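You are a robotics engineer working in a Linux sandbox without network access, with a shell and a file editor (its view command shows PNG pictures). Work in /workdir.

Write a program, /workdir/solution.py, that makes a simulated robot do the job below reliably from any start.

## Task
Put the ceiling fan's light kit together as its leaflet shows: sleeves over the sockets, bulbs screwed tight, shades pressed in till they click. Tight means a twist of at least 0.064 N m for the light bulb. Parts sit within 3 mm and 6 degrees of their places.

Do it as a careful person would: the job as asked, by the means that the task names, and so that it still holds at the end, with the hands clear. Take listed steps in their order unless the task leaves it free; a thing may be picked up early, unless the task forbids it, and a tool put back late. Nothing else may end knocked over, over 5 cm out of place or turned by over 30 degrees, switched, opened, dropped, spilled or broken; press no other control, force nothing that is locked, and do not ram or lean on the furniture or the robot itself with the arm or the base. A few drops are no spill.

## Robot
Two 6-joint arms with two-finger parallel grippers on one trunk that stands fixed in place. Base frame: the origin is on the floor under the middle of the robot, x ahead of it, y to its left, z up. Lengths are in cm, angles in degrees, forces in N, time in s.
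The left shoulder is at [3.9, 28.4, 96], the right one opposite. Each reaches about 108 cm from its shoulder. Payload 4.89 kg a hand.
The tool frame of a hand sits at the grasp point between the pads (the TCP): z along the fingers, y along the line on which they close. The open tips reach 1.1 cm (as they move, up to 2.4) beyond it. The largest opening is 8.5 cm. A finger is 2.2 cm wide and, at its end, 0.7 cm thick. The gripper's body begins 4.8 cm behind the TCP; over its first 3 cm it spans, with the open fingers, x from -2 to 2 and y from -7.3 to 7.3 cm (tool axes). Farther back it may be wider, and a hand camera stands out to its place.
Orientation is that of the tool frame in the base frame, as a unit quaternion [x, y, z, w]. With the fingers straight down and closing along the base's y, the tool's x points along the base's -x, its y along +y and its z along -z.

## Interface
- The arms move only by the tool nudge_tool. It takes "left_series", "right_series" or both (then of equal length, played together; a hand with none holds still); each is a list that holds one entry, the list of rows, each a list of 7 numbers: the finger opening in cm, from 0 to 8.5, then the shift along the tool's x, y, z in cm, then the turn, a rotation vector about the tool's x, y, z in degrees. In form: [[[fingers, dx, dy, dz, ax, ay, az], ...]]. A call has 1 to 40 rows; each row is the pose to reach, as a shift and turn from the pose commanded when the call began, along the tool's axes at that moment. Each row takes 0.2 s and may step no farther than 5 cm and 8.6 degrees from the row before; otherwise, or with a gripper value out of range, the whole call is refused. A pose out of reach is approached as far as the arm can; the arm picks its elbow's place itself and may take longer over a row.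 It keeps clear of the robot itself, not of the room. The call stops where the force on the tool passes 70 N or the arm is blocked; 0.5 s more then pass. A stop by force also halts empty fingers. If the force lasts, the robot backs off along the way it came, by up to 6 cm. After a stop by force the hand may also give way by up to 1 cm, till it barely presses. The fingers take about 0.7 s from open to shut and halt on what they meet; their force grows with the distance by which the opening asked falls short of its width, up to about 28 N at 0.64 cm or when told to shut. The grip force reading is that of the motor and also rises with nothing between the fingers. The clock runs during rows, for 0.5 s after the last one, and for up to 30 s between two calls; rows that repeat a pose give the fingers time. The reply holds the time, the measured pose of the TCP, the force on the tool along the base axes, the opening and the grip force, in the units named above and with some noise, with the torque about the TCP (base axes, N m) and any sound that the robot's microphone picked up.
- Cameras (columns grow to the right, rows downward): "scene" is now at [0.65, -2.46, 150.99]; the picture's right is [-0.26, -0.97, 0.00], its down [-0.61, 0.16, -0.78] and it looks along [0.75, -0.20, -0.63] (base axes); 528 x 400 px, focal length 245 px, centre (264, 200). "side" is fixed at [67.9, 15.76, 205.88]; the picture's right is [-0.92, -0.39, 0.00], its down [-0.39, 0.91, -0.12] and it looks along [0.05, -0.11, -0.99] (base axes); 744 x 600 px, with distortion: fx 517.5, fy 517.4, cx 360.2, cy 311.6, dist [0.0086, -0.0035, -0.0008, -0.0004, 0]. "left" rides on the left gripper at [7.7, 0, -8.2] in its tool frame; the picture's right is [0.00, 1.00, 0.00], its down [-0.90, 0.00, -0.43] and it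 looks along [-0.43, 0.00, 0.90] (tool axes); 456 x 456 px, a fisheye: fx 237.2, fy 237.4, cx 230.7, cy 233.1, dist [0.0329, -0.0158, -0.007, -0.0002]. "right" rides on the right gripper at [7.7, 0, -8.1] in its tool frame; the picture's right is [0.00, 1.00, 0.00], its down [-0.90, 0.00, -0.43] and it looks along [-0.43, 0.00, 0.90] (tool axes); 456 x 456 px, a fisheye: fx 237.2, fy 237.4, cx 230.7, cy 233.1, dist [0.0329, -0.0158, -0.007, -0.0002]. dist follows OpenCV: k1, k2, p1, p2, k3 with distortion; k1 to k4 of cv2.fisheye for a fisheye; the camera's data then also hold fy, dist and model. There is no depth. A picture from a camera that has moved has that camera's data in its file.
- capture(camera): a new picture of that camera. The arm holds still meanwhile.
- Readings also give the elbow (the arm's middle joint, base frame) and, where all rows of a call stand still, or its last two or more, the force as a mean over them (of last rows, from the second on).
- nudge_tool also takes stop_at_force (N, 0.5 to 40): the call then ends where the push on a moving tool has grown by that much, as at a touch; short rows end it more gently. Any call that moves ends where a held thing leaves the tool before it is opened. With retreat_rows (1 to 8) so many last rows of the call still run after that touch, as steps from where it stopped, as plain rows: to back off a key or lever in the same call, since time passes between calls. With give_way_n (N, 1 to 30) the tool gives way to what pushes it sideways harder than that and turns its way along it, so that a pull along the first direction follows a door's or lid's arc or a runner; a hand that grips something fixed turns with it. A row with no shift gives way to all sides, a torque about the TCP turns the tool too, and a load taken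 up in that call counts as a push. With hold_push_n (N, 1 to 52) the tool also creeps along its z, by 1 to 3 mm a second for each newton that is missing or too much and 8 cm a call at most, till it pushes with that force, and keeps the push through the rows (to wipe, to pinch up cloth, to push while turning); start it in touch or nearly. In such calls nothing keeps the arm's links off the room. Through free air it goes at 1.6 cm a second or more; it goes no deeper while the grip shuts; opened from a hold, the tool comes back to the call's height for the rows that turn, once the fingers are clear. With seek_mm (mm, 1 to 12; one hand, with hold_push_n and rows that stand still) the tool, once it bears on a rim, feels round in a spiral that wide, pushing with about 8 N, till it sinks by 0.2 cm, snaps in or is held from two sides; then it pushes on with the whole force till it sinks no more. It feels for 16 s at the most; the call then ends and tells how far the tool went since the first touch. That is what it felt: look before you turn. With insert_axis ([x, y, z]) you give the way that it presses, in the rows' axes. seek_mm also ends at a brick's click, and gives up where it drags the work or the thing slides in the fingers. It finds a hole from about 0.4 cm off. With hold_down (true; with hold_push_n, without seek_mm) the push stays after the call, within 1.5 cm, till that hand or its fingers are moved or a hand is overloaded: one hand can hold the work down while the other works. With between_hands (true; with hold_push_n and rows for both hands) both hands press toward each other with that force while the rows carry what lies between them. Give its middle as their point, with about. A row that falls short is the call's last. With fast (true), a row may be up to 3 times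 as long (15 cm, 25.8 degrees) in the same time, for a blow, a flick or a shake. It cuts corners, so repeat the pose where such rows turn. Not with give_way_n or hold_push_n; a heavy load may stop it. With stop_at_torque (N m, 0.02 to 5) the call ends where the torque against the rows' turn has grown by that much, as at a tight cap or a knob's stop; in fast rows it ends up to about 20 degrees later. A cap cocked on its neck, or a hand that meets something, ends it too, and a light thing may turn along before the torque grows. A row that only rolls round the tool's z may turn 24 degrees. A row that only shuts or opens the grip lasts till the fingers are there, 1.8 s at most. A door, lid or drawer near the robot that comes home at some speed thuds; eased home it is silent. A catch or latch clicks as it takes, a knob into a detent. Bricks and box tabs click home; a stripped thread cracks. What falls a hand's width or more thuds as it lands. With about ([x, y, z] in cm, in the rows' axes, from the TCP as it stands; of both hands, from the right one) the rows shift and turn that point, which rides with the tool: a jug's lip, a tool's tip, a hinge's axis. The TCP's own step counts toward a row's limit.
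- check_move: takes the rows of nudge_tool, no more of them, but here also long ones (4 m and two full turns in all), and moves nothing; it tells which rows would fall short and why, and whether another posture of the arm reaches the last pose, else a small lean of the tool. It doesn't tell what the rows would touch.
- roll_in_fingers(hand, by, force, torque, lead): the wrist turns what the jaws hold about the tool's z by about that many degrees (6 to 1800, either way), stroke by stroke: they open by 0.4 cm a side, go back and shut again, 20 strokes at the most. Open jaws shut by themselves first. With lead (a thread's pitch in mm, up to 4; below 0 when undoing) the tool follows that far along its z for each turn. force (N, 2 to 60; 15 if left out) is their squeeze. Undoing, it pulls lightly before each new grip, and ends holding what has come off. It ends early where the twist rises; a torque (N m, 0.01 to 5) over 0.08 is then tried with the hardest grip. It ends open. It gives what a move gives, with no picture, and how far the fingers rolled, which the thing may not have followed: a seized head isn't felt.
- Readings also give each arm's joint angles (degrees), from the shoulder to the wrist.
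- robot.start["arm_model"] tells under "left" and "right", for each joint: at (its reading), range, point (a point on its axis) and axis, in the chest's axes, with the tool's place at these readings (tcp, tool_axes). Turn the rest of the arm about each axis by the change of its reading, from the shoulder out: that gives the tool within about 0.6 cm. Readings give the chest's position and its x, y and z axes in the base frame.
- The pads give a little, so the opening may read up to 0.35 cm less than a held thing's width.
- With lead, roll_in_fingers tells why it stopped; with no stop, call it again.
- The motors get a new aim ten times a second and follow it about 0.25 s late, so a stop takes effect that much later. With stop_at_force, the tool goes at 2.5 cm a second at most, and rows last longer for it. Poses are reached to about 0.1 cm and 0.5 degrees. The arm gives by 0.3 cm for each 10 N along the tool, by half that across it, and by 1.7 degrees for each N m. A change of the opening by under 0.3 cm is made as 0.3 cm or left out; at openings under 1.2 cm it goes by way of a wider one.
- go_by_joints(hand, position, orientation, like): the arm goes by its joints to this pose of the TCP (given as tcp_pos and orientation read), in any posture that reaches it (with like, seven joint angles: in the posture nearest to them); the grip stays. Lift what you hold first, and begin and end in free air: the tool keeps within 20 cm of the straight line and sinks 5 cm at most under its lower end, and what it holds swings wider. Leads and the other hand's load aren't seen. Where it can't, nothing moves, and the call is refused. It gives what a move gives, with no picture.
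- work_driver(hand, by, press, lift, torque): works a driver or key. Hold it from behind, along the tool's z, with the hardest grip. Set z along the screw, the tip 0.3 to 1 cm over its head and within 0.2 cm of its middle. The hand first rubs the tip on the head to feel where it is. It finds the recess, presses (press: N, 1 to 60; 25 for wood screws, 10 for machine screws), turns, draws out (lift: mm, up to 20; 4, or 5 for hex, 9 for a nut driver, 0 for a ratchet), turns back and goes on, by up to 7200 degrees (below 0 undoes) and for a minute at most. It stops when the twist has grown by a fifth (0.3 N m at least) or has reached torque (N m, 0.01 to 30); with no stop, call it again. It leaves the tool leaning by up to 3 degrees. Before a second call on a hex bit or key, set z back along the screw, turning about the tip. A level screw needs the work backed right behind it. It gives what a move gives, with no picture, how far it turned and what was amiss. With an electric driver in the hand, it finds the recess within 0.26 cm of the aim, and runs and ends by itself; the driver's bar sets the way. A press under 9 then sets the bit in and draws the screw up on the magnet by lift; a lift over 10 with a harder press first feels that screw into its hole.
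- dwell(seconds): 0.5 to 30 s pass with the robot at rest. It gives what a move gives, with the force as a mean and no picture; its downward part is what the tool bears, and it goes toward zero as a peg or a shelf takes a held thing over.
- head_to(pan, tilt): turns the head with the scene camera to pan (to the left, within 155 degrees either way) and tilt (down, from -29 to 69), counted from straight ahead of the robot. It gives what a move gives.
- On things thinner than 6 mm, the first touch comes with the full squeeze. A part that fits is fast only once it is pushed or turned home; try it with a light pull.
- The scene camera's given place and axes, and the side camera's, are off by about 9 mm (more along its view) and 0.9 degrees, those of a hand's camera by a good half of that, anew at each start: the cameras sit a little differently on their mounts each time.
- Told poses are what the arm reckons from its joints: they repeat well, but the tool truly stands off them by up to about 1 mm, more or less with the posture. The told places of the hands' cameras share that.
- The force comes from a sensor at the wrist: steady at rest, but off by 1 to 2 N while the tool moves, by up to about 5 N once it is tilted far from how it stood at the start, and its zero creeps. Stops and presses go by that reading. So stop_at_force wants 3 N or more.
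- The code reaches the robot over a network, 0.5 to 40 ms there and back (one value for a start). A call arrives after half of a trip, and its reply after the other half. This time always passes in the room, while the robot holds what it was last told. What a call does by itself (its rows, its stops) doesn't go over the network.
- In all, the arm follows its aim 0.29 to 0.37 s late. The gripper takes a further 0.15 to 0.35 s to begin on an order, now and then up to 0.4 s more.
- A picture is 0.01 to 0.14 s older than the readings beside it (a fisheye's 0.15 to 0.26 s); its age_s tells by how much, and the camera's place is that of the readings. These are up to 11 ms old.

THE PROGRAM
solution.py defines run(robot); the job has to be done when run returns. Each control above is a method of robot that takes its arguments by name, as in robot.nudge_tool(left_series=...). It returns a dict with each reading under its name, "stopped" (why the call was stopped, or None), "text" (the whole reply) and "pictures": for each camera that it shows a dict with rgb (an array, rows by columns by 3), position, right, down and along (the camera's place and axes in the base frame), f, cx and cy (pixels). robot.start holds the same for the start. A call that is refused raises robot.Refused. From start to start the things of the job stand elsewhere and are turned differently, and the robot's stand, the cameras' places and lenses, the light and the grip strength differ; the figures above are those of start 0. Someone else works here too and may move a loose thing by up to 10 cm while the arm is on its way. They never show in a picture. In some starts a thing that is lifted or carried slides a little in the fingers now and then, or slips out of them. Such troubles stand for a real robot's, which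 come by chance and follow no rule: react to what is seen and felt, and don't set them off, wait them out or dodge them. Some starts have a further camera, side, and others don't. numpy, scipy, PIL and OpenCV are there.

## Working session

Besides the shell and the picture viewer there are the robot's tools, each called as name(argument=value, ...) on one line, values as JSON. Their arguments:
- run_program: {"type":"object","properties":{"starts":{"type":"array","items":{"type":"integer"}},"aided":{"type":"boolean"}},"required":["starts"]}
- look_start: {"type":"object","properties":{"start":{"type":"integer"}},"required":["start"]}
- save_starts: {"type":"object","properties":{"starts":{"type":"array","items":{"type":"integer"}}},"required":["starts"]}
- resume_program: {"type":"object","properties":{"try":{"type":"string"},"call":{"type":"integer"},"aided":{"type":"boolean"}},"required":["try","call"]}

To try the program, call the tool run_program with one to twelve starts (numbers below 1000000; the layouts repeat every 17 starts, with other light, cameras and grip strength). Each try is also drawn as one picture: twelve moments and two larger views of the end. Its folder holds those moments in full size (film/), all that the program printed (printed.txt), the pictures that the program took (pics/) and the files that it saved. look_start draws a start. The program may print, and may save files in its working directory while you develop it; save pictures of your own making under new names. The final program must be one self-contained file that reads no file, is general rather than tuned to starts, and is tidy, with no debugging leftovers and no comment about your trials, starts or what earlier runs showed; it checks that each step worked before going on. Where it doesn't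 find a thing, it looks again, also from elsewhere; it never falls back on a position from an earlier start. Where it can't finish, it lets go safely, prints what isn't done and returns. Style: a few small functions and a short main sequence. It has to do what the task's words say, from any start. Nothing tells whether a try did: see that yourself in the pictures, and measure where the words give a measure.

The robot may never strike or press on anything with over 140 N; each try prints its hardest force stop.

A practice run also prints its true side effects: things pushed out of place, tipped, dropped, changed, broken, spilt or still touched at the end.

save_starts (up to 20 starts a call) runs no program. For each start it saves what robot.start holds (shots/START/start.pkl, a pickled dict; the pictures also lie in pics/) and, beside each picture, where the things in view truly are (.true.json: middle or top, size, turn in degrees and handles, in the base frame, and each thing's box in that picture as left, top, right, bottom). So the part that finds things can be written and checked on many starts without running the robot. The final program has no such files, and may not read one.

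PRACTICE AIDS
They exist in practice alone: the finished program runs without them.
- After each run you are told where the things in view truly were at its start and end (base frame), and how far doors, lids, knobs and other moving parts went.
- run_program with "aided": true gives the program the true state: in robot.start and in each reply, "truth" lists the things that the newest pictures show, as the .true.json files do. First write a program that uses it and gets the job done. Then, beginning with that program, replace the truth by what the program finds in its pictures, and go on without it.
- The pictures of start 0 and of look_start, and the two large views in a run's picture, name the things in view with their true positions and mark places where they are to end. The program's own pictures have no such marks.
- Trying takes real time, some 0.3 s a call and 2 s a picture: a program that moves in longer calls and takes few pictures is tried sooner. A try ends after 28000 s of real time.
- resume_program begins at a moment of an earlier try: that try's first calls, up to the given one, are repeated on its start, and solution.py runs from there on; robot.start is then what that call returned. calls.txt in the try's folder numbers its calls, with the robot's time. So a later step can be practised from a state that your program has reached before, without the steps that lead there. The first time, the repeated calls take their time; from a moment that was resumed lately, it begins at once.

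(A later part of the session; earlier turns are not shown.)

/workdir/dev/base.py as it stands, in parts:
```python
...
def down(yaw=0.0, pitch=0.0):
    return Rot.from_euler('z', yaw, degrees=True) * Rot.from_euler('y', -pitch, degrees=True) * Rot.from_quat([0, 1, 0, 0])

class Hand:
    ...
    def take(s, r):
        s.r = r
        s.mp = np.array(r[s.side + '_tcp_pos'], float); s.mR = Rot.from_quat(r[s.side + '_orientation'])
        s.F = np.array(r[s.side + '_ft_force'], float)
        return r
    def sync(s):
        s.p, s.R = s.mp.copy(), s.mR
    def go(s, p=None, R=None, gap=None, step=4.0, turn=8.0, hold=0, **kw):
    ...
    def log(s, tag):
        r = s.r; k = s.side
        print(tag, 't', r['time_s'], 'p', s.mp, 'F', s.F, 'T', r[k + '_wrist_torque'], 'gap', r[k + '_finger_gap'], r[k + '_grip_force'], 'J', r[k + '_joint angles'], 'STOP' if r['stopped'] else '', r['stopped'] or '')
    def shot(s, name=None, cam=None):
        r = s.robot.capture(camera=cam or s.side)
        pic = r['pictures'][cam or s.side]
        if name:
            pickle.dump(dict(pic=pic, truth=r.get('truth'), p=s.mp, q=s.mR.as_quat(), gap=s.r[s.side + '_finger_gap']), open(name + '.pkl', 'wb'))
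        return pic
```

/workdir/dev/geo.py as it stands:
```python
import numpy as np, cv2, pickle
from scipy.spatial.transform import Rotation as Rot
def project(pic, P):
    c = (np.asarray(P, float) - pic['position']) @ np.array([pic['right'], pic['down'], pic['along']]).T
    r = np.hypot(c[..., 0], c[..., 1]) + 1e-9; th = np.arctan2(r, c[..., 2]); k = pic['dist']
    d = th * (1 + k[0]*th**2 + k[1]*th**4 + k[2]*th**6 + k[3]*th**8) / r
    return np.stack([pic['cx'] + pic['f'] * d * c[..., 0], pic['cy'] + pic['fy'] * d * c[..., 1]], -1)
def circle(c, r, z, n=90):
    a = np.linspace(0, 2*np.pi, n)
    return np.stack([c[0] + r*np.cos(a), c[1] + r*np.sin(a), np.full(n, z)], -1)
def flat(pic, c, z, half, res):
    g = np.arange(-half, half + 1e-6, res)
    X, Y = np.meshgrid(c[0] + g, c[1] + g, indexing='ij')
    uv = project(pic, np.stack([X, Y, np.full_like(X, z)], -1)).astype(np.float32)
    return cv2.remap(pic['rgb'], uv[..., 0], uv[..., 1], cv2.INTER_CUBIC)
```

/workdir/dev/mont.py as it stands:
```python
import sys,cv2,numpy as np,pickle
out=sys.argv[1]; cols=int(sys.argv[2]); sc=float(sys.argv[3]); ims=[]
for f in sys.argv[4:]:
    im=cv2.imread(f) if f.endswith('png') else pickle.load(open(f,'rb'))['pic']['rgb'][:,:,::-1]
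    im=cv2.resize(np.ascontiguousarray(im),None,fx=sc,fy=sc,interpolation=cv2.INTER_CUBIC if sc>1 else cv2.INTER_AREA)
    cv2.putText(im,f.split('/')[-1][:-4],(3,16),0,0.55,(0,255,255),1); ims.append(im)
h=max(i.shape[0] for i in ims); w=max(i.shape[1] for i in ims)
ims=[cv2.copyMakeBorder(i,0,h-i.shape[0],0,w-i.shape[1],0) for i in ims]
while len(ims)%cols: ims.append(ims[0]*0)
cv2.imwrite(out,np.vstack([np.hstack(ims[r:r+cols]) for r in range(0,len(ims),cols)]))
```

View /workdir/pics/a.png

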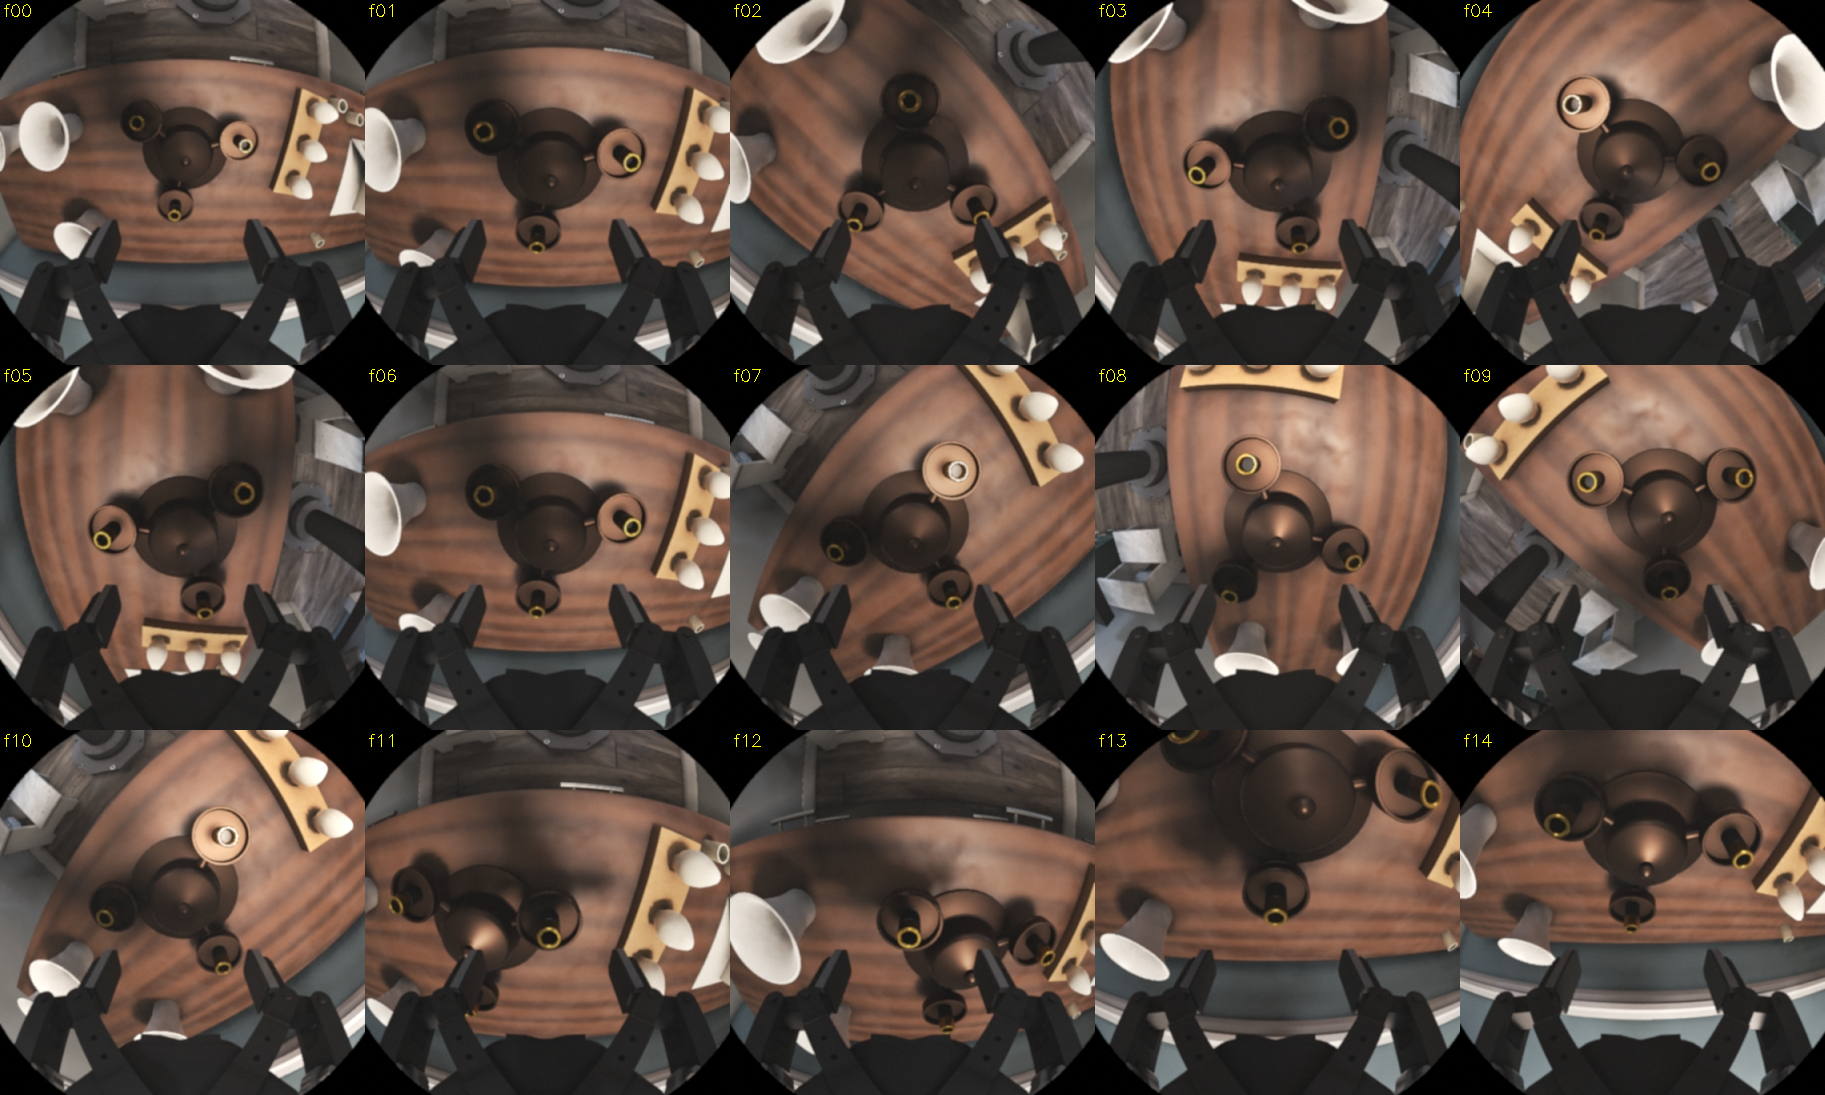

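View /workdir/pics/b.png

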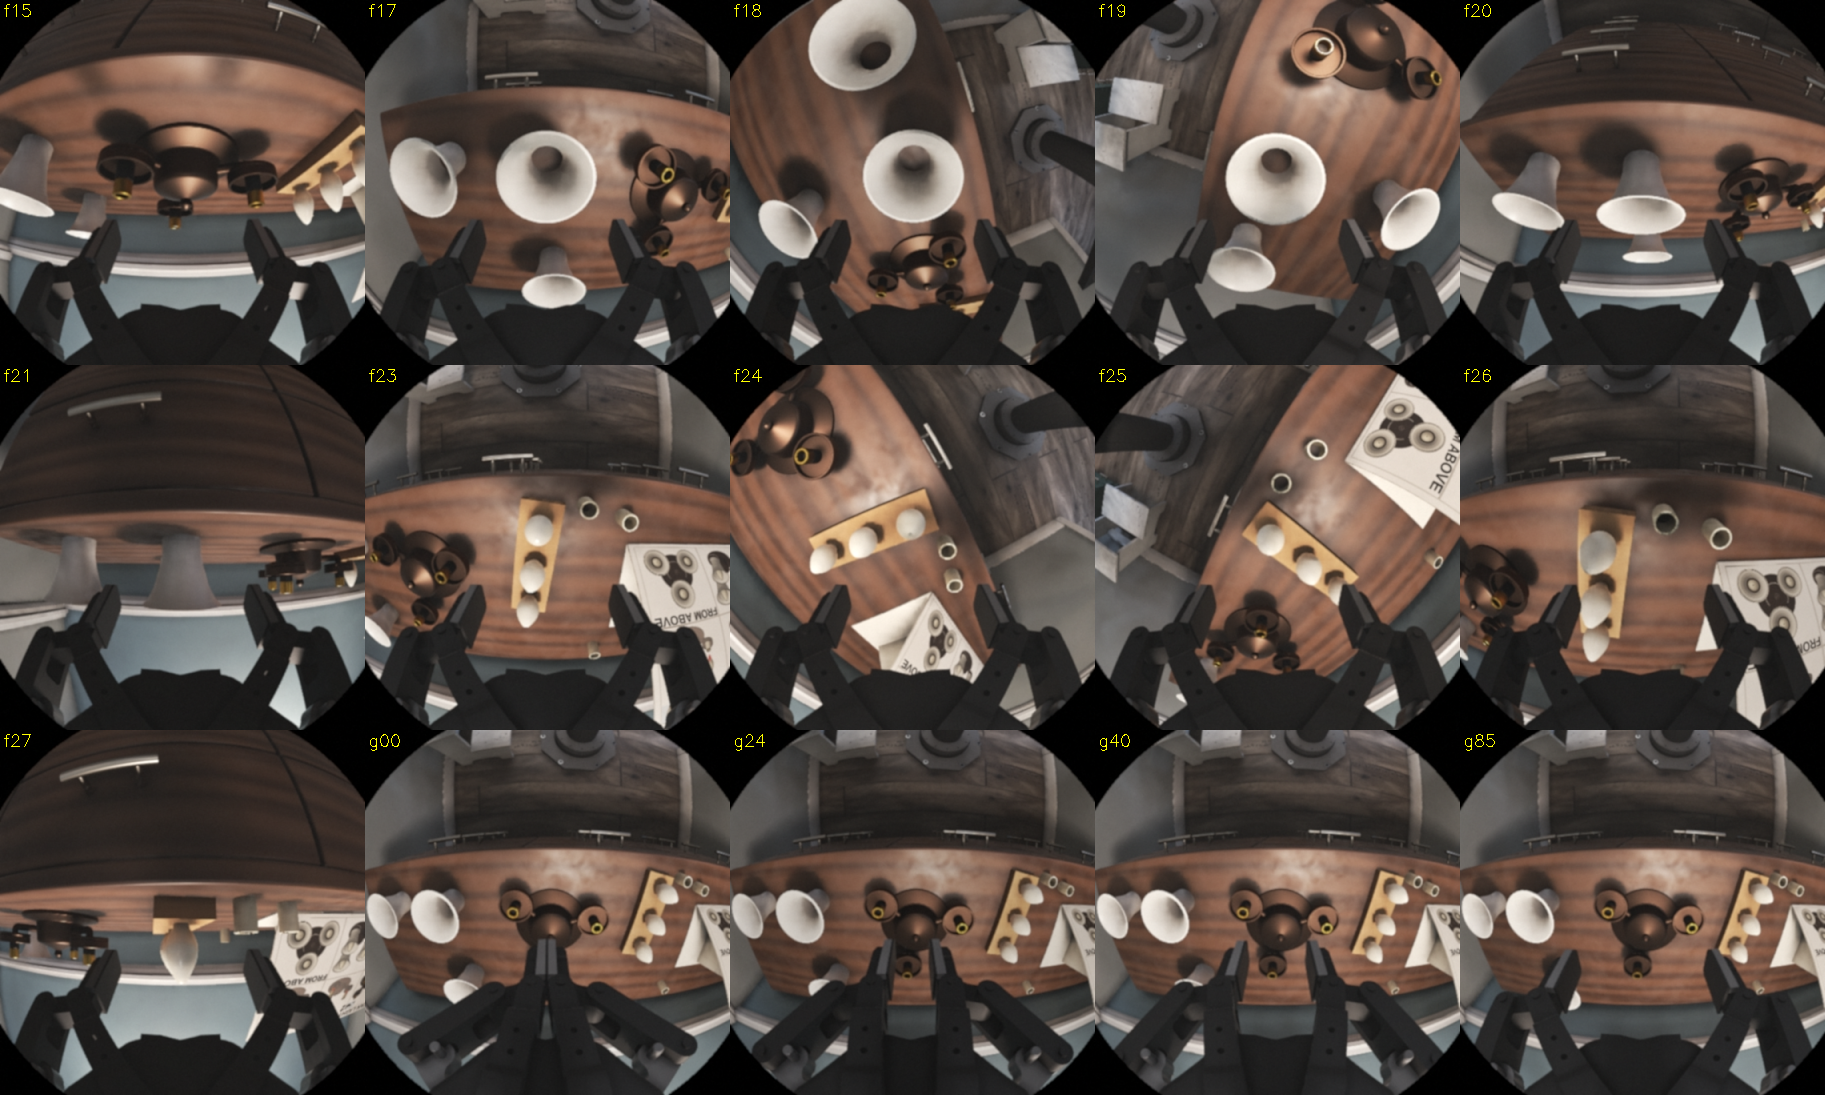

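```bash
cd /workdir; cat >> dev/geo.py <<'E'
from scipy.ndimage import map_coordinates
from scipy.optimize import least_squares
def fixed(d, x):
    """picture with camera-mount correction x (shift, rotvec in camera axes)"""
    A = np.array([d['right'], d['down'], d['along']]).T
    B = A @ Rot.from_rotvec(x[3:6]).as_matrix()
    return dict(d, position=d['position'] + A @ x[:3], right=B[:, 0], down=B[:, 1], along=B[:, 2])
def sample(img, uv):
    return map_coordinates(img, [uv[..., 1], uv[..., 0]], order=1, mode='nearest')
def ringscore(pic, img, C, z, r, w):
    a = np.linspace(0, 2*np.pi, 32, endpoint=False); U = np.stack([np.cos(a), np.sin(a), 0*a], -1)
    C3 = np.concatenate([C, np.full(C.shape[:-1] + (1,), z)], -1)[..., None, :]
    v = [sample(img, project(pic, C3 + U * q)) for q in (r - w, r, r + w)]
    return (v[1] - (v[0] + v[2]) / 2).mean(-1)
def findring(pic, c, z, r, w, span=0.7):
    img = np.log(pic['rgb'][..., :2].astype(float).mean(-1) + 20)
    c = np.array(c[:2], float)
    for s in (span, 0.1, 0.02):
        g = np.linspace(-s, s, 15 if s == span else 9); C = c + np.stack(np.meshgrid(g, g, indexing='ij'), -1)
        sc = ringscore(pic, img, C, z, r, w); i = np.unravel_index(sc.argmax(), sc.shape); c = C[i]
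    return c, sc.max()
E
cat > dev/o2.py <<'E'
import sys; sys.path.insert(0,'dev')
from geo import *
np.set_printoptions(precision=3,suppress=True,linewidth=160)
D='runs/004_start0/'
u=np.radians(-12); hub=np.array([81.9,-18])-2*np.array([np.cos(u),np.sin(u)])
S=np.array([[*(hub+8*np.array([np.cos(u+k*2*np.pi/3),np.sin(u+k*2*np.pi/3)])),93.4] for k in range(3)])
pics={i:pickle.load(open(D+'f%02d.pkl'%i,'rb')) for i in list(range(15))+[16]}
for i,d in pics.items():
    R=Rot.from_quat(d['q']); p=d['pic']
    if i<3: print(R.inv().apply(p['position']-d['p']),R.inv().apply(p['along']),R.inv().apply(p['right']))
x=np.zeros(6)
for it in range(2):
    obs=[]
    for i,d in pics.items():
        pic=fixed(d['pic'],x)
        for k in range(3):
            uv=project(pic,S[k])
            if not(20<uv[1]<330): continue
            c,sc=findring(pic,S[k],S[k,2],0.76,0.3)
            if sc>0.15: obs.append((i,k,project(pic,[*c,S[k,2]]),sc))
    def res(v,obs=obs):
        P=v[6:].reshape(3,3)
        return np.concatenate([project(fixed(pics[i]['pic'],v[:6]),P[k])-uv for i,k,uv,_ in obs])
    r=least_squares(res,np.r_[x,S.ravel()],loss='soft_l1',f_scale=.3); x=r.x[:6]; S=r.x[6:].reshape(3,3)
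    print(x[:3],np.degrees(x[3:]),S,np.sqrt(np.mean(r.fun**2)))
for o,e in zip(obs,r.fun.reshape(-1,2)): print(o[0],o[1],round(o[3],2),e,end=' | ')
print('\nsides',[np.linalg.norm(S[k]-S[k-1]) for k in range(3)], S.mean(0))
print('sd',np.sqrt(np.diag(np.linalg.inv(r.jac.T@r.jac)))*.3)
np.save('dev/x0.npy',x)
E
python3 dev/o2.py
```

```text
[ 7.776 -0.066 -8.194] [-0.431 -0.     0.902] [0.001 1.    0.001]
[ 7.806 -0.056 -8.164] [-0.431  0.     0.902] [0.001 1.    0.001]
[ 7.807  0.068 -8.176] [-0.429 -0.001  0.903] [-0.     1.     0.001]
[ 0.139 -0.014 -0.51 ] [-0.075  0.256  0.173] [[ 87.857 -19.314  93.16 ]
 [ 77.267  -9.849  93.161]
 [ 74.378 -23.761  93.086]] 0.24004783376717131
[ 0.131 -0.019 -0.504] [-0.079  0.27   0.196] [[ 87.859 -19.315  93.145]
 [ 77.272  -9.849  93.146]
 [ 74.377 -23.754  93.077]] 0.26505282872884384
0 0 0.54 [ 0.135 -0.111] | 0 1 0.65 [ 0.04  -0.354] | 0 2 0.52 [-0.393 -0.263] | 1 0 0.53 [0.167 0.245] | 1 1 1.0 [-0.212  0.01 ] | 1 2 0.66 [-0.549 -0.144] | 2 0 0.67 [-0.1    0.218] | 2 1 0.5 [0.112 0.439] | 2 2 0.57 [0.542 1.012] | 3 0 1.02 [0.195 0.006] | 3 1 0.5 [-0.336  0.095] | 3 2 0.75 [-0.046  0.103] | 4 0 0.79 [ 0.346 -0.077] | 4 1 0.52 [0.131 0.333] | 4 2 0.85 [-0.472 -0.241] | 5 0 1.01 [ 0.222 -0.17 ] | 5 1 0.51 [-0.243  0.204] | 5 2 0.73 [0.266 0.329] | 6 0 0.52 [0.105 0.095] | 6 1 1.01 [-0.087 -0.048] | 6 2 0.62 [-0.054  0.301] | 7 0 0.56 [ 0.046 -0.103] | 7 1 0.43 [-0.368  0.042] | 7 2 0.54 [0.343 0.212] | 8 0 0.64 [0.032 0.155] | 8 1 0.76 [ 0.176 -0.114] | 8 2 0.42 [ 0.014 -0.076] | 9 0 0.86 [ 0.075 -0.204] | 9 1 0.84 [ 0.273 -0.233] | 9 2 0.51 [ 0.016 -0.08 ] | 10 0 0.56 [0.152 0.18 ] | 10 1 0.4 [-0.198 -0.406] | 10 2 0.53 [-0.043  0.212] | 11 1 0.99 [0.07  0.031] | 11 2 0.54 [-0.061 -0.118] | 12 1 0.54 [-0.981 -0.04 ] | 12 2 1.05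 [-0.13  -0.411] | 13 0 0.71 [ 0.043 -0.174] | 13 1 0.84 [ 0.43  -0.125] | 14 0 0.26 [-0.236  0.045] | 14 1 0.82 [-0.165  0.036] | 14 2 0.73 [-0.224  0.15 ] | 16 1 0.49 [-0.049 -0.027] | 16 2 0.64 [ 0.244 -0.272] | 
sides [np.float64(14.19461069407391), np.float64(14.202058726814144), np.float64(14.202856325480639)] [ 79.836 -17.639  93.123]
sd [0.025 0.033 0.027 0.001 0.001 0.001 0.02  0.012 0.041 0.013 0.013 0.037 0.013 0.012 0.036]
```

```bash
cd /workdir; cat > dev/o3.py <<'E'
import sys; sys.path.insert(0,'dev')
from geo import *
D='runs/004_start0/'
x=np.load('dev/x0.npy')
def side(pic,c,half,z0,z1,res=0.02):
    v=np.array(c)-pic['position'][:2]; v/=np.linalg.norm(v); t=np.array([v[1],-v[0]])
    g=np.arange(-half,half,res); zz=np.arange(z1,z0,-res); Z,G=np.meshgrid(zz,g,indexing='ij')
    uv=project(pic,np.stack([c[0]+G*t[0],c[1]+G*t[1],Z],-1)).astype(np.float32)
    im=cv2.remap(pic['rgb'][:,:,::-1].copy(),uv[...,0],uv[...,1],cv2.INTER_CUBIC); im=(255*(im/255.)**0.6).astype(np.uint8)
    o=im.copy()
    for z in np.arange(np.ceil(z0),z1): cv2.line(o,(0,int((z1-z)/res)),(2000,int((z1-z)/res)),(0,255,0),1); cv2.putText(im,'%d'%z,(0,int((z1-z)/res)),0,.4,(0,255,255))
    for a in np.arange(-np.floor(half),half): cv2.line(o,(int((a+half)/res),0),(int((a+half)/res),2000),(0,255,0),1)
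    return cv2.addWeighted(im,.8,o,.2,0)
P=lambda i:fixed(pickle.load(open(D+'f%02d.pkl'%i,'rb'))['pic'],x)
print(P(21)['position'],P(27)['position'])
out=[side(P(21),[74.9,-38.2],6,85,96),side(P(27),[71.6,3.9],3.5,85,96),side(P(27),[69.5,10.3],2.5,85,96),side(P(27),[77.27,-9.85],4,85,96),side(P(15),[74.38,-23.75],4,85,96)]
cv2.imwrite('pics/a.png',np.hstack(out))
out=[]
for i,c,z,h in ((26,[69.5,10.3],89.3,2),(26,[71,16.3],89.3,2),(11,[77.27,-9.85],93.13,2),(12,[74.38,-23.75],93.13,2)):
    im=flat(P(i),c,z,h,0.01)[:,:,::-1].copy(); o=im.copy()
    for a in range(0,401,50): cv2.line(o,(a,0),(a,400),(0,255,0)); cv2.line(o,(0,a),(400,a),(0,255,0))
    out.append(cv2.addWeighted(im,.8,o,.2,0))
cv2.imwrite('pics/b.png',np.hstack(out))
E
python3 dev/o3.py
```

```text
[ 50.24933134 -37.86913148  91.43339683] [51.31892686  4.06925314 90.46343584]
```

View /workdir/pics/a.png

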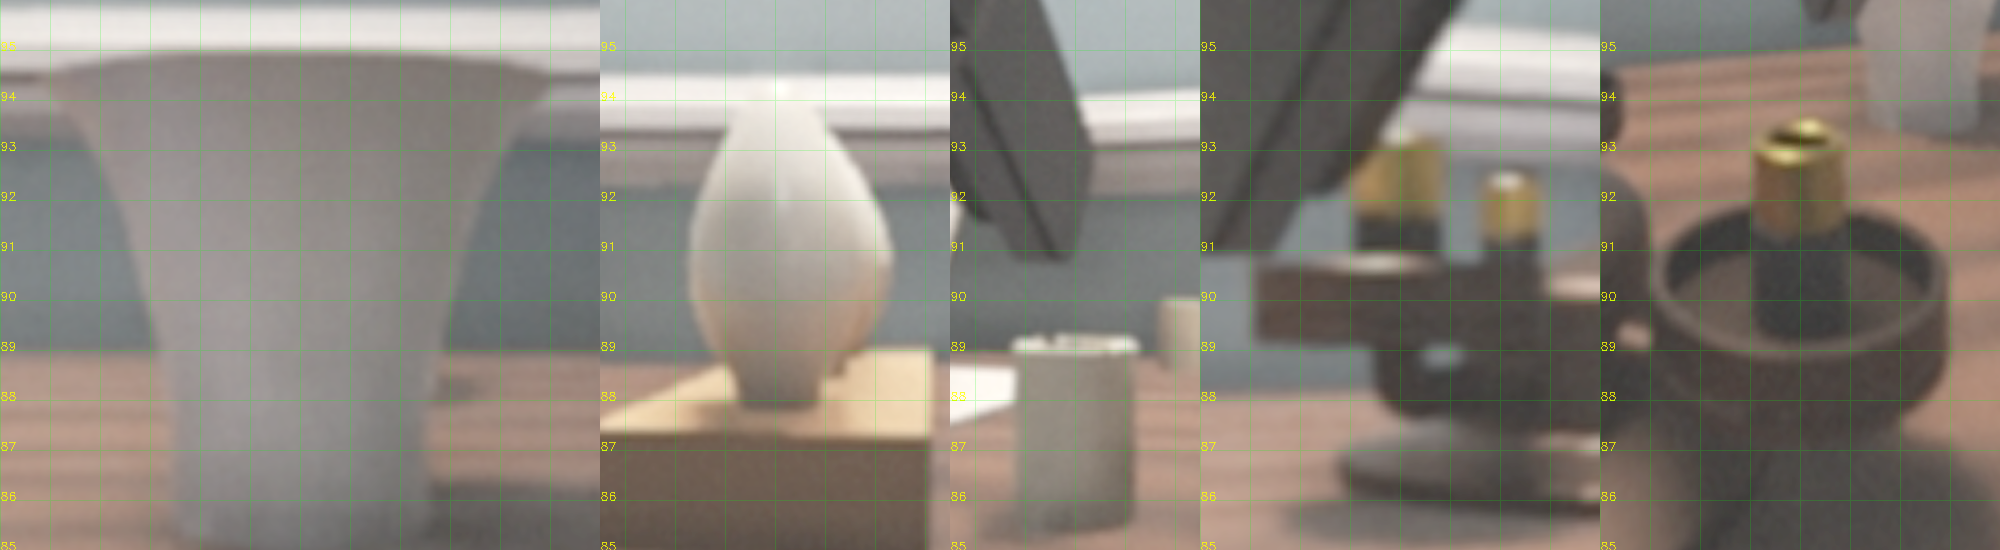

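View /workdir/pics/b.png

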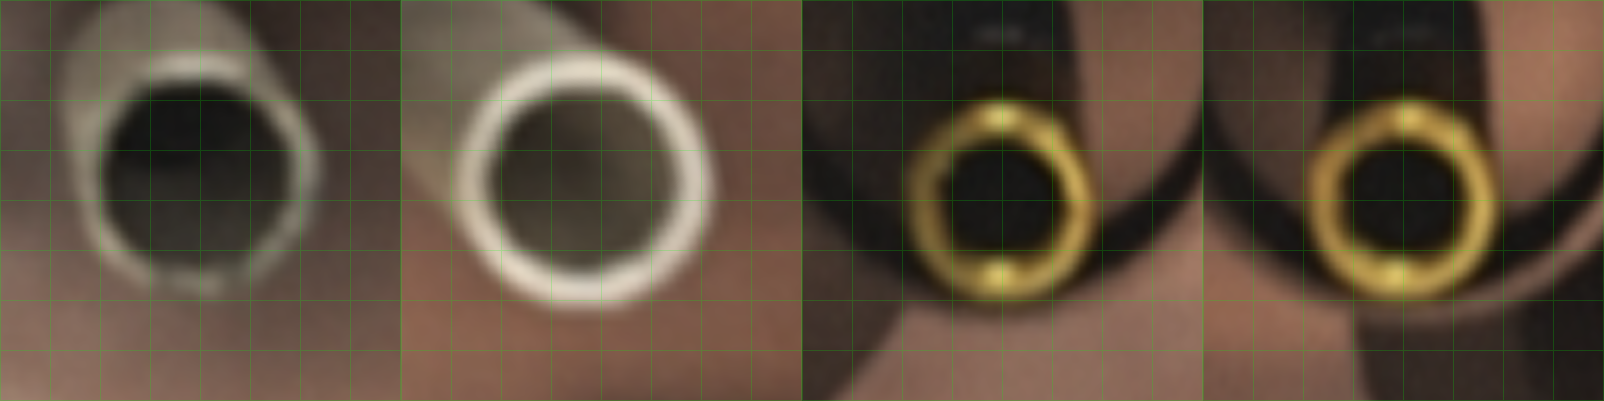

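```bash
cd /workdir; cat >> dev/base.py <<'E'
def extra(r):
    skip = ('time_s', 'left_', 'right_', 'chest', 'head pan', 'left joints', 'right joints')
    return [l for l in r['text'].split('\n') if not l.startswith(skip)]
def tr(r, name):
    return [(t['centre'], t['yaw'], t['tilt']) for t in r.get('truth', []) if name in t['name'] and 'holder' not in t['name']]
E
cat > dev/t3.py <<'E'
def run(robot):
    L, R = Hand(robot, 'left'), Hand(robot, 'right')
    L.go([45, 35, 120])
    R.go([69.5, 10.3, 104], down(-70), gap=4.5)
    R.go([69.5, 10.3, 90.0]); R.log('at sleeve')
    r = R.go(gap=2.1, hold=1); R.log('grip'); print(extra(r))
    R.go([69.5, 10.3, 103]); R.shot('held')
    R.go([77.27, -9.85, 103], down(0))
    R.go([77.27, -9.85, 98.2], hold=2); R.log('over'); R.shot('over')
    r = R.go([77.27, -9.85, 93.0], step=0.3, stop_at_force=4); R.log('down'); print(extra(r)); R.shot('down')
    R.go(gap=4.5, hold=1); R.go([77.27, -9.85, 102]); R.shot('after')
    print(tr(robot.capture(camera='right'), 'sleeve'))
    R.go([71.6, 3.9, 102], gap=5.5)
    R.go([71.6, 3.9, 91.7]); R.log('at bulb')
    r = R.go(gap=3.1, hold=1); R.log('grip'); print(extra(r))
    r = R.go([71.6, 3.9, 94], step=0.5); R.log('lift'); print(extra(r))
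    R.go([71.6, 3.9, 101]); R.shot('bheld')
    R.go([77.27, -9.85, 101])
    R.go([77.27, -9.85, 99.0], hold=2); R.log('over'); R.shot('bover')
    r = R.go([77.27, -9.85, 96.0], step=0.15, stop_at_force=4); R.log('down'); print(extra(r)); R.shot('bdown')
    print(tr(robot.capture(camera='right'), 'bulb'))
    for k in range(8):
        r = robot.roll_in_fingers(hand='right', by=180, force=15, torque=0.08, lead=2.5); R.take(r); R.log('roll'); print(extra(r), [k for k in r if not k.startswith(('left_','right_'))])
        print(tr(robot.capture(camera='right'), 'bulb'))
        if 'rise' in r['text'] or 'rose' in r['text'] or 'tight' in r['text']: break
    R.sync(); R.gap = 5.5; R.go(hold=1); R.go(R.p + [0, 0, 7]); R.shot('bafter')
E
cat dev/base.py dev/t3.py > solution.py
```

```text
(no output)
```

run_program(starts=[0], aided=true)

```text
start 0: the program ran to its end; ended at 71 s after 46 calls; force stops 0; side effects: none; picture: runs/005_start0/film.png
truly, at the start (base frame, cm): fan light fitter middle [81.9, -18.0, 89.6], turned -102.0 degrees; socket sleeve middle [71.0, 16.3, 87.5], turned -15.0 degrees; socket sleeve middle [69.5, 10.3, 87.5], turned -11.0 degrees; socket sleeve middle [100.6, 15.0, 87.5], turned -28.0 degrees; light bulb middle [71.6, 3.9, 90.5], turned -9.0 degrees; bell shade middle [74.9, -38.2, 90.2], turned 5.0 degrees; light bulb middle [78.0, 2.9, 90.5], turned -9.0 degrees; bell shade middle [94.4, -37.1, 90.2], turned -7.0 degrees; light bulb middle [84.4, 1.8, 90.5], turned -9.0 degrees; bell shade middle [74.6, -53.0, 90.2], turned -26.0 degrees; light kit leaflet middle [84.9, 38.7, 99.1], turned -90.0 degrees
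truly, at the end (base frame, cm): fan light fitter middle [81.8, -17.7, 89.6], turned -100.0 degrees; socket sleeve middle [71.0, 16.3, 87.5], turned -15.0 degrees; socket sleeve middle [75.8, -10.2, 94.3], turned 83.0 degrees; socket sleeve middle [100.6, 15.0, 87.5], turned -28.0 degrees; light bulb middle [106.3, -3.6, 87.4], turned -76.0 degrees; bell shade middle [74.9, -38.2, 90.2], turned 5.0 degrees; light bulb middle [78.0, 2.9, 90.5], turned -9.0 degrees; bell shade middle [94.4, -37.1, 90.2], turned -7.0 degrees; light bulb middle [84.4, 1.8, 90.5], turned -9.0 degrees; bell shade middle [74.6, -53.0, 90.2], turned -26.0 degrees; bulb holder middle [78.0, 2.9, 86.9], turned -99.0 degrees; hall chest first centre drawer middle [79.9, -3.0, 72.1], slid to 0.0 (shut 0.0, open 30.0)
truly, parts that move: hall chest first centre drawer slides from 0 (shut) to 300 (open) mm: 0 at the start, 0 to 0 on the way, 0 at the end; hall chest first left drawer slides from 0 (shut) to 300 (open) mm: 0 at the start, 0 to 0 on the way, 0 at the end; hall chest second centre drawer slides from 0 (shut) to 300 (open) mm: 0 at the start, 0 to 0 on the way, 0 at the end; hall chest first right drawer slides from 0 (shut) to 300 (open) mm: 0 at the start, 0 to 0 on the way, 0 at the end
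 74), ([78.0, 2.9, 90.5], -9.0, 0), ([84.4, 1.8, 90.5], -9.0, 0)]
roll t 59.2 p [ 77.33 -10.3   98.79] F [-0.5  0.1 -0.2] T [-0.02, -0.05, 0.0] gap 0.0 22.8 J [13.9, 41.5, 0.0, 55.5, 96.5, 89.3, -26.2] STOP the jaws are shut, and hold nothing
['fingers rolled: 0.0', 'strokes: 0', 'stopped: the jaws are shut, and hold nothing'] ['stopped', 'text', 'time_s', 'chest position', 'chest axes', 'head pan, tilt', 'fingers rolled', 'strokes', 'truth', 'pictures']
[([106.3, -3.6, 87.4], -76.0, 74), ([78.0, 2.9, 90.5], -9.0, 0), ([84.4, 1.8, 90.5], -9.0, 0)]
roll t 61.4 p [ 77.33 -10.3   98.79] F [-1.   0.1  0.1] T [-0.01, -0.12, 0.0] gap 0.0 22.9 J [13.9, 41.5, 0.0, 55.5, 96.5, 89.3, -26.2] STOP the jaws are shut, and hold nothing
['fingers rolled: 0.0', 'strokes: 0', 'stopped: the jaws are shut, and hold nothing'] ['stopped', 'text', 'time_s', 'chest position', 'chest axes', 'head pan, tilt', 'fingers rolled', 'strokes', 'truth', 'pictures']
[([106.3, -3.6, 87.4], -76.0, 74), ([78.0, 2.9, 90.5], -9.0, 0), ([84.4, 1.8, 90.5], -9.0, 0)]
roll t 63.6 p [ 77.33 -10.3   98.79] F [-0.9  0.   0.2] T [0.0, -0.12, 0.0] gap 0.0 22.9 J [13.9, 41.5, 0.0, 55.5, 96.5, 89.3, -26.2] STOP the jaws are shut, and hold nothing
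['fingers rolled: 0.0', 'strokes: 0', 'stopped: the jaws are shut, and hold nothing'] ['stopped', 'text', 'time_s', 'chest position', 'chest axes', 'head pan, tilt', 'fingers rolled', 'strokes', 'truth', 'pictures']
[([106.3, -3.6, 87.4], -76.0, 74), ([78.0, 2.9, 90.5], -9.0, 0), ([84.4, 1.8, 90.5], -9.0, 0)]
roll t 65.8 p [ 77.33 -10.3   98.79] F [-0.7  0.1  0.1] T [0.0, -0.09, 0.0] gap 0.0 22.9 J [13.9, 41.5, 0.0, 55.5, 96.5, 89.3, -26.2] STOP the jaws are shut, and hold nothing
['fingers rolled: 0.0', 'strokes: 0', 'stopped: the jaws are shut, and hold nothing'] ['stopped', 'text', 'time_s', 'chest position', 'chest axes', 'head pan, tilt', 'fingers rolled', 'strokes', 'truth', 'pictures']
[([106.3, -3.6, 87.4], -76.0, 74), ([78.0, 2.9, 90.5], -9.0, 0), ([84.4, 1.8, 90.5], -9.0, 0)]
roll t 68.0 p [ 77.33 -10.3   98.79] F [-0.9  0.   0.4] T [0.0, -0.12, 0.0] gap 0.0 22.8 J [13.9, 41.5, 0.0, 55.5, 96.5, 89.3, -26.2] STOP the jaws are shut, and hold nothing
['fingers rolled: 0.0', 'strokes: 0', 'stopped: the jaws are shut, and hold nothing'] ['stopped', 'text', 'time_s', 'chest position', 'chest axes', 'head pan, tilt', 'fingers rolled', 'strokes', 'truth', 'pictures']
[([106.3, -3.6, 87.4], -76.0, 74), ([78.0, 2.9, 90.5], -9.0, 0), ([84.4, 1.8, 90.5], -9.0, 0)]
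```

```bash
cd /workdir; D=runs/005_start0; cut -c1-260 $D/printed.txt | head -22; python3 dev/mont.py pics/a.png 4 1 $D/{held,over,down,after,bheld,bover,bdown,bafter}.pkl
```

```text
at sleeve t 6.0 p [69.52 10.34 90.  ] F [-0.7  0.3  0.2] T [-0.03, -0.08, 0.01] gap 4.52 0.0 J [30.1, 50.8, 0.0, 51.8, 102.6, 89.8, 100.0]  
grip t 7.9 p [69.52 10.34 90.  ] F [-0.3 -0.1  0.1] T [0.03, -0.03, 0.0] gap 2.37 18.6 J [30.0, 50.9, 0.0, 51.8, 102.6, 89.8, 100.0]  
[]
over t 13.4 p [77.28 -9.8  98.2 ] F [-0.5  0.2  0. ] T [-0.02, -0.06, 0.01] gap 2.37 18.7 J [14.5, 41.5, 0.0, 56.4, 98.1, 90.0, 14.5]  
down t 14.9 p [77.23 -9.82 97.61] F [-0.1  0.6  1. ] T [-0.09, -0.06, 0.01] gap 2.37 18.4 J [14.5, 41.6, 0.0, 57.1, 98.9, 90.1, 14.5] STOP stopped in row 5 (right hand): the force on the tool changed by as much as was asked; the commanded pose now lies on the 
["stopped in row 5 (right hand): the force on the tool changed by as much as was asked; the commanded pose now lies on the row's line, as far along as the tool got"]
[([71.0, 16.3, 87.5], -15.0, 0), ([76.5, -10.0, 94.6], 68.0, 30), ([100.6, 15.0, 87.5], -28.0, 0)]
at bulb t 20.5 p [71.68  3.94 91.67] F [-0.5  0.9  0. ] T [-0.12, -0.06, 0.01] gap 5.49 0.0 J [25.4, 46.6, 0.0, 57.1, 103.8, 90.1, 25.4]  
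grip t 22.4 p [71.67  3.95 91.69] F [-0.4  0.6  0.7] T [-0.04, -0.04, 0.0] gap 3.35 15.5 J [25.4, 46.6, 0.0, 57.1, 103.8, 90.1, 25.4]  
[]
lift t 24.1 p [71.62  3.95 94.  ] F [-0.6  0.1 -0.6] T [-0.01, -0.08, -0.01] gap 3.35 15.8 J [25.4, 45.8, 0.0, 55.1, 101.0, 90.1, 25.4]  
[]
over t 27.9 p [77.31 -9.82 99.09] F [ 1.6 -0.4  1.9] T [-0.05, -0.15, 0.02] gap 3.41 17.7 J [14.5, 41.3, 0.0, 55.5, 97.1, 90.2, 14.5]  
down t 29.4 p [77.41 -9.75 98.81] F [0.4 1.4 0.1] T [-0.03, -0.11, 0.01] gap 3.41 17.8 J [14.5, 41.4, 0.0, 55.8, 97.6, 90.0, 14.5] STOP stopped in row 4 (right hand): the force on the tool changed by as much as was asked; the commanded pose now lies on the row
["stopped in row 4 (right hand): the force on the tool changed by as much as was asked; the commanded pose now lies on the row's line, as far along as the tool got"]
[([77.5, -9.7, 97.7], -10.0, 17), ([78.0, 2.9, 90.5], -9.0, 0), ([84.4, 1.8, 90.5], -9.0, 0)]
roll t 52.6 p [ 77.33 -10.3   98.79] F [-0.6  0.   0.3] T [0.0, -0.08, 0.01] gap 0.0 22.9 J [13.9, 41.5, 0.0, 55.5, 96.5, 89.3, -26.2] STOP the grip shut on nothing
['fingers rolled: 140.0', 'strokes: 2', 'stopped: the grip shut on nothing'] ['stopped', 'text', 'time_s', 'chest position', 'chest axes', 'head pan, tilt', 'fingers rolled', 'strokes', 'truth', 'pictures']
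[([106.3, -3.6, 87.4], -76.0, 74), ([78.0, 2.9, 90.5], -9.0, 0), ([84.4, 1.8, 90.5], -9.0, 0)]
roll t 54.8 p [ 77.33 -10.3   98.79] F [-0.6  0.1  0.1] T [-0.02, -0.06, 0.0] gap 0.0 23.0 J [13.9, 41.5, 0.0, 55.5, 96.5, 89.3, -26.2] STOP the jaws are shut, and hold nothing
['fingers rolled: 0.0', 'strokes: 0', 'stopped: the jaws are shut, and hold nothing'] ['stopped', 'text', 'time_s', 'chest position', 'chest axes', 'head pan, tilt', 'fingers rolled', 'strokes', 'truth', 'pictures']
[([106.3, -3.6, 87.4], -76.0, 74), ([78.0, 2.9, 90.5], -9.0, 0), ([84.4, 1.8, 90.5], -9.0, 0)]
```

View /workdir/pics/a.png

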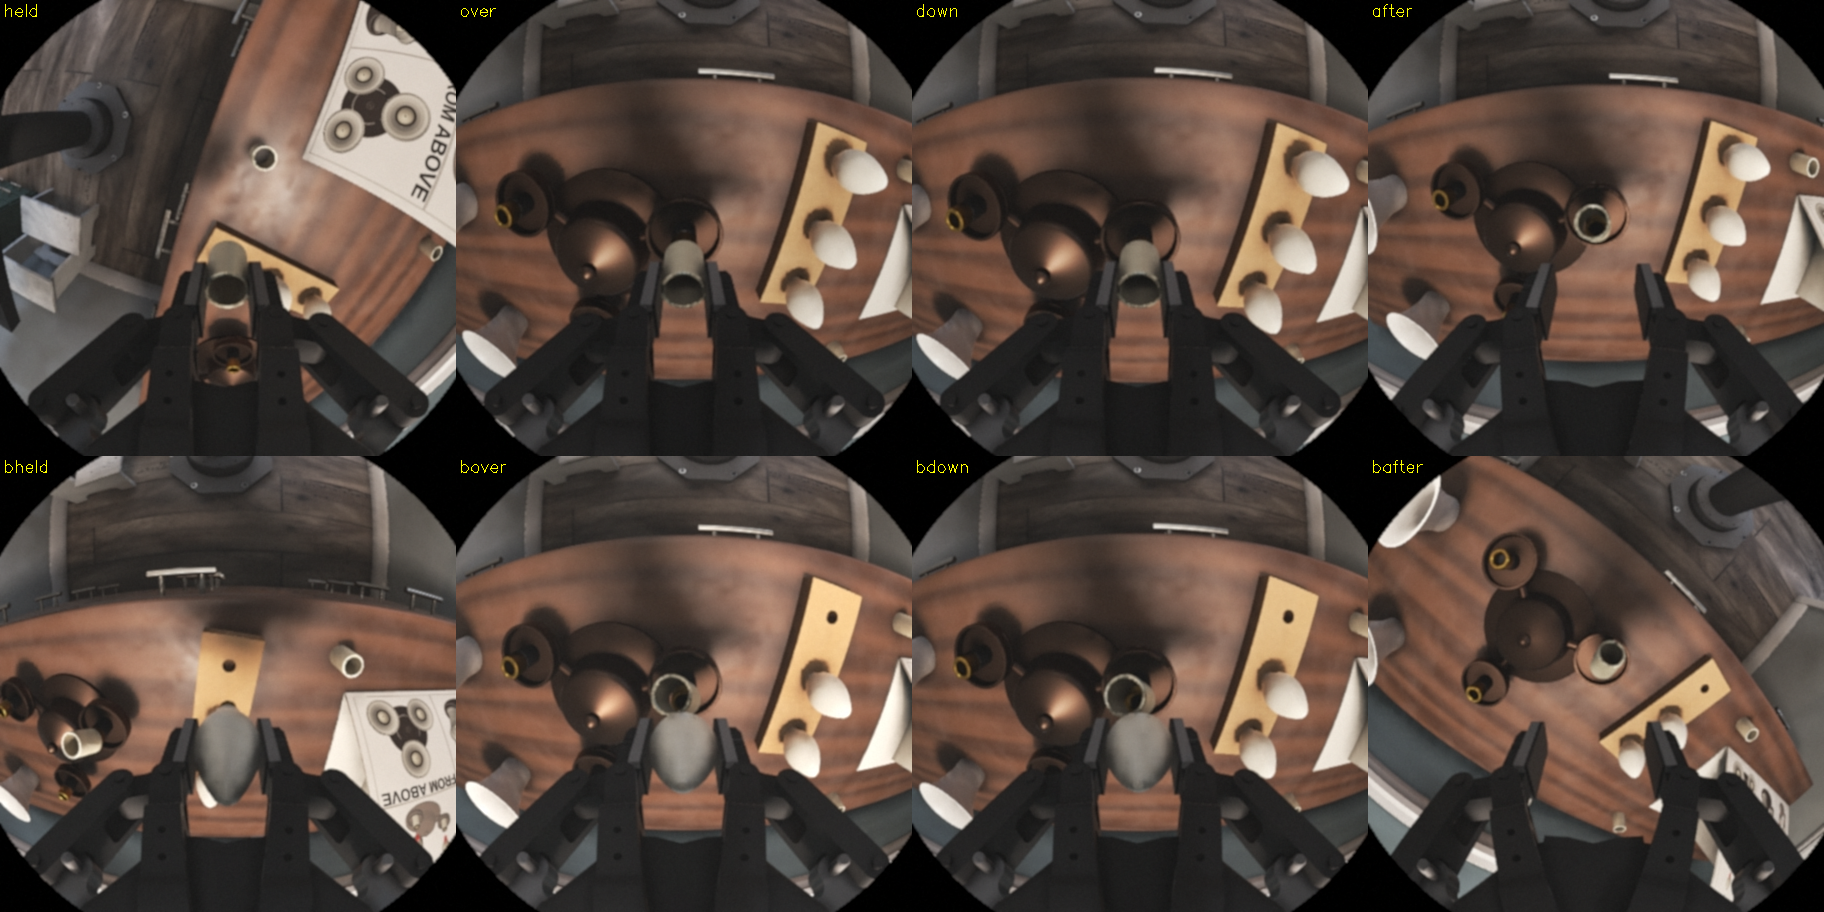

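```bash
cd /workdir; cat > dev/t4.py <<'E'
def still(H, n=2, **kw):
    r = H.take(H.robot.nudge_tool(**{H.side + '_series': [[[H.gap, 0, 0, 0, 0, 0, 0]] * n]}, **kw)); H.sync(); return r
def run(robot):
    L, R = Hand(robot, 'left'), Hand(robot, 'right')
    L.go([45, 35, 120])
    R.go([69.5, 10.3, 104], down(-70), gap=4.5)
    R.go([69.5, 10.3, 90.0]); R.log('at sleeve')
    r = R.go(gap=2.1, hold=1); R.log('grip'); print(extra(r))
    R.go([69.5, 10.3, 103]); R.shot('held')
    R.go([77.27, -9.85, 103], down(0))
    R.go([77.27, -9.85, 98.2], hold=2); R.log('over'); R.shot('over')
    r = R.go([77.27, -9.85, 93.0], step=0.3, stop_at_force=4); R.log('down'); print(extra(r))
    r = still(R, hold_push_n=5, seek_mm=4); R.log('seek'); print(extra(r)); R.shot('down')
    print(tr(robot.capture(camera='right'), 'sleeve'), tr(r, 'fitter'))
    R.go(gap=4.5, hold=1); R.go([77.27, -9.85, 102]); R.shot('after')
    print(tr(robot.capture(camera='right'), 'sleeve'))
    R.go([71.6, 3.9, 102], gap=5.5)
    R.go([71.6, 3.9, 91.7]); R.log('at bulb')
    r = R.go(gap=2.8, hold=1); R.log('grip'); print(extra(r))
    r = R.go([71.6, 3.9, 94], step=0.5); R.log('lift'); print(extra(r))
    R.go([71.6, 3.9, 101]); R.shot('bheld')
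    R.go([77.27, -9.85, 101])
    R.go([77.27, -9.85, 99.0], hold=2); R.log('over'); R.shot('bover')
    r = R.go([77.27, -9.85, 96.0], step=0.15, stop_at_force=4); R.log('down'); print(extra(r)); R.shot('bdown')
    print(tr(robot.capture(camera='right'), 'bulb'))
    r = still(R, hold_push_n=5, seek_mm=4); R.log('seek'); print(extra(r)); R.shot('bseek')
    print(tr(robot.capture(camera='right'), 'bulb'), tr(r, 'fitter'))
    for k in range(8):
        r = robot.roll_in_fingers(hand='right', by=180, force=15, torque=0.08, lead=2.5); R.take(r); R.log('roll'); print(extra(r))
        r2 = robot.capture(camera='right'); print(tr(r2, 'bulb'), tr(r2, 'fitter'))
        if r['stopped']: break
    R.sync(); R.gap = 5.5; R.go(hold=1); R.go(R.p + [0, 0, 7]); R.shot('bafter')
E
cat dev/base.py dev/t4.py > solution.py
```

```text
(no output)
```

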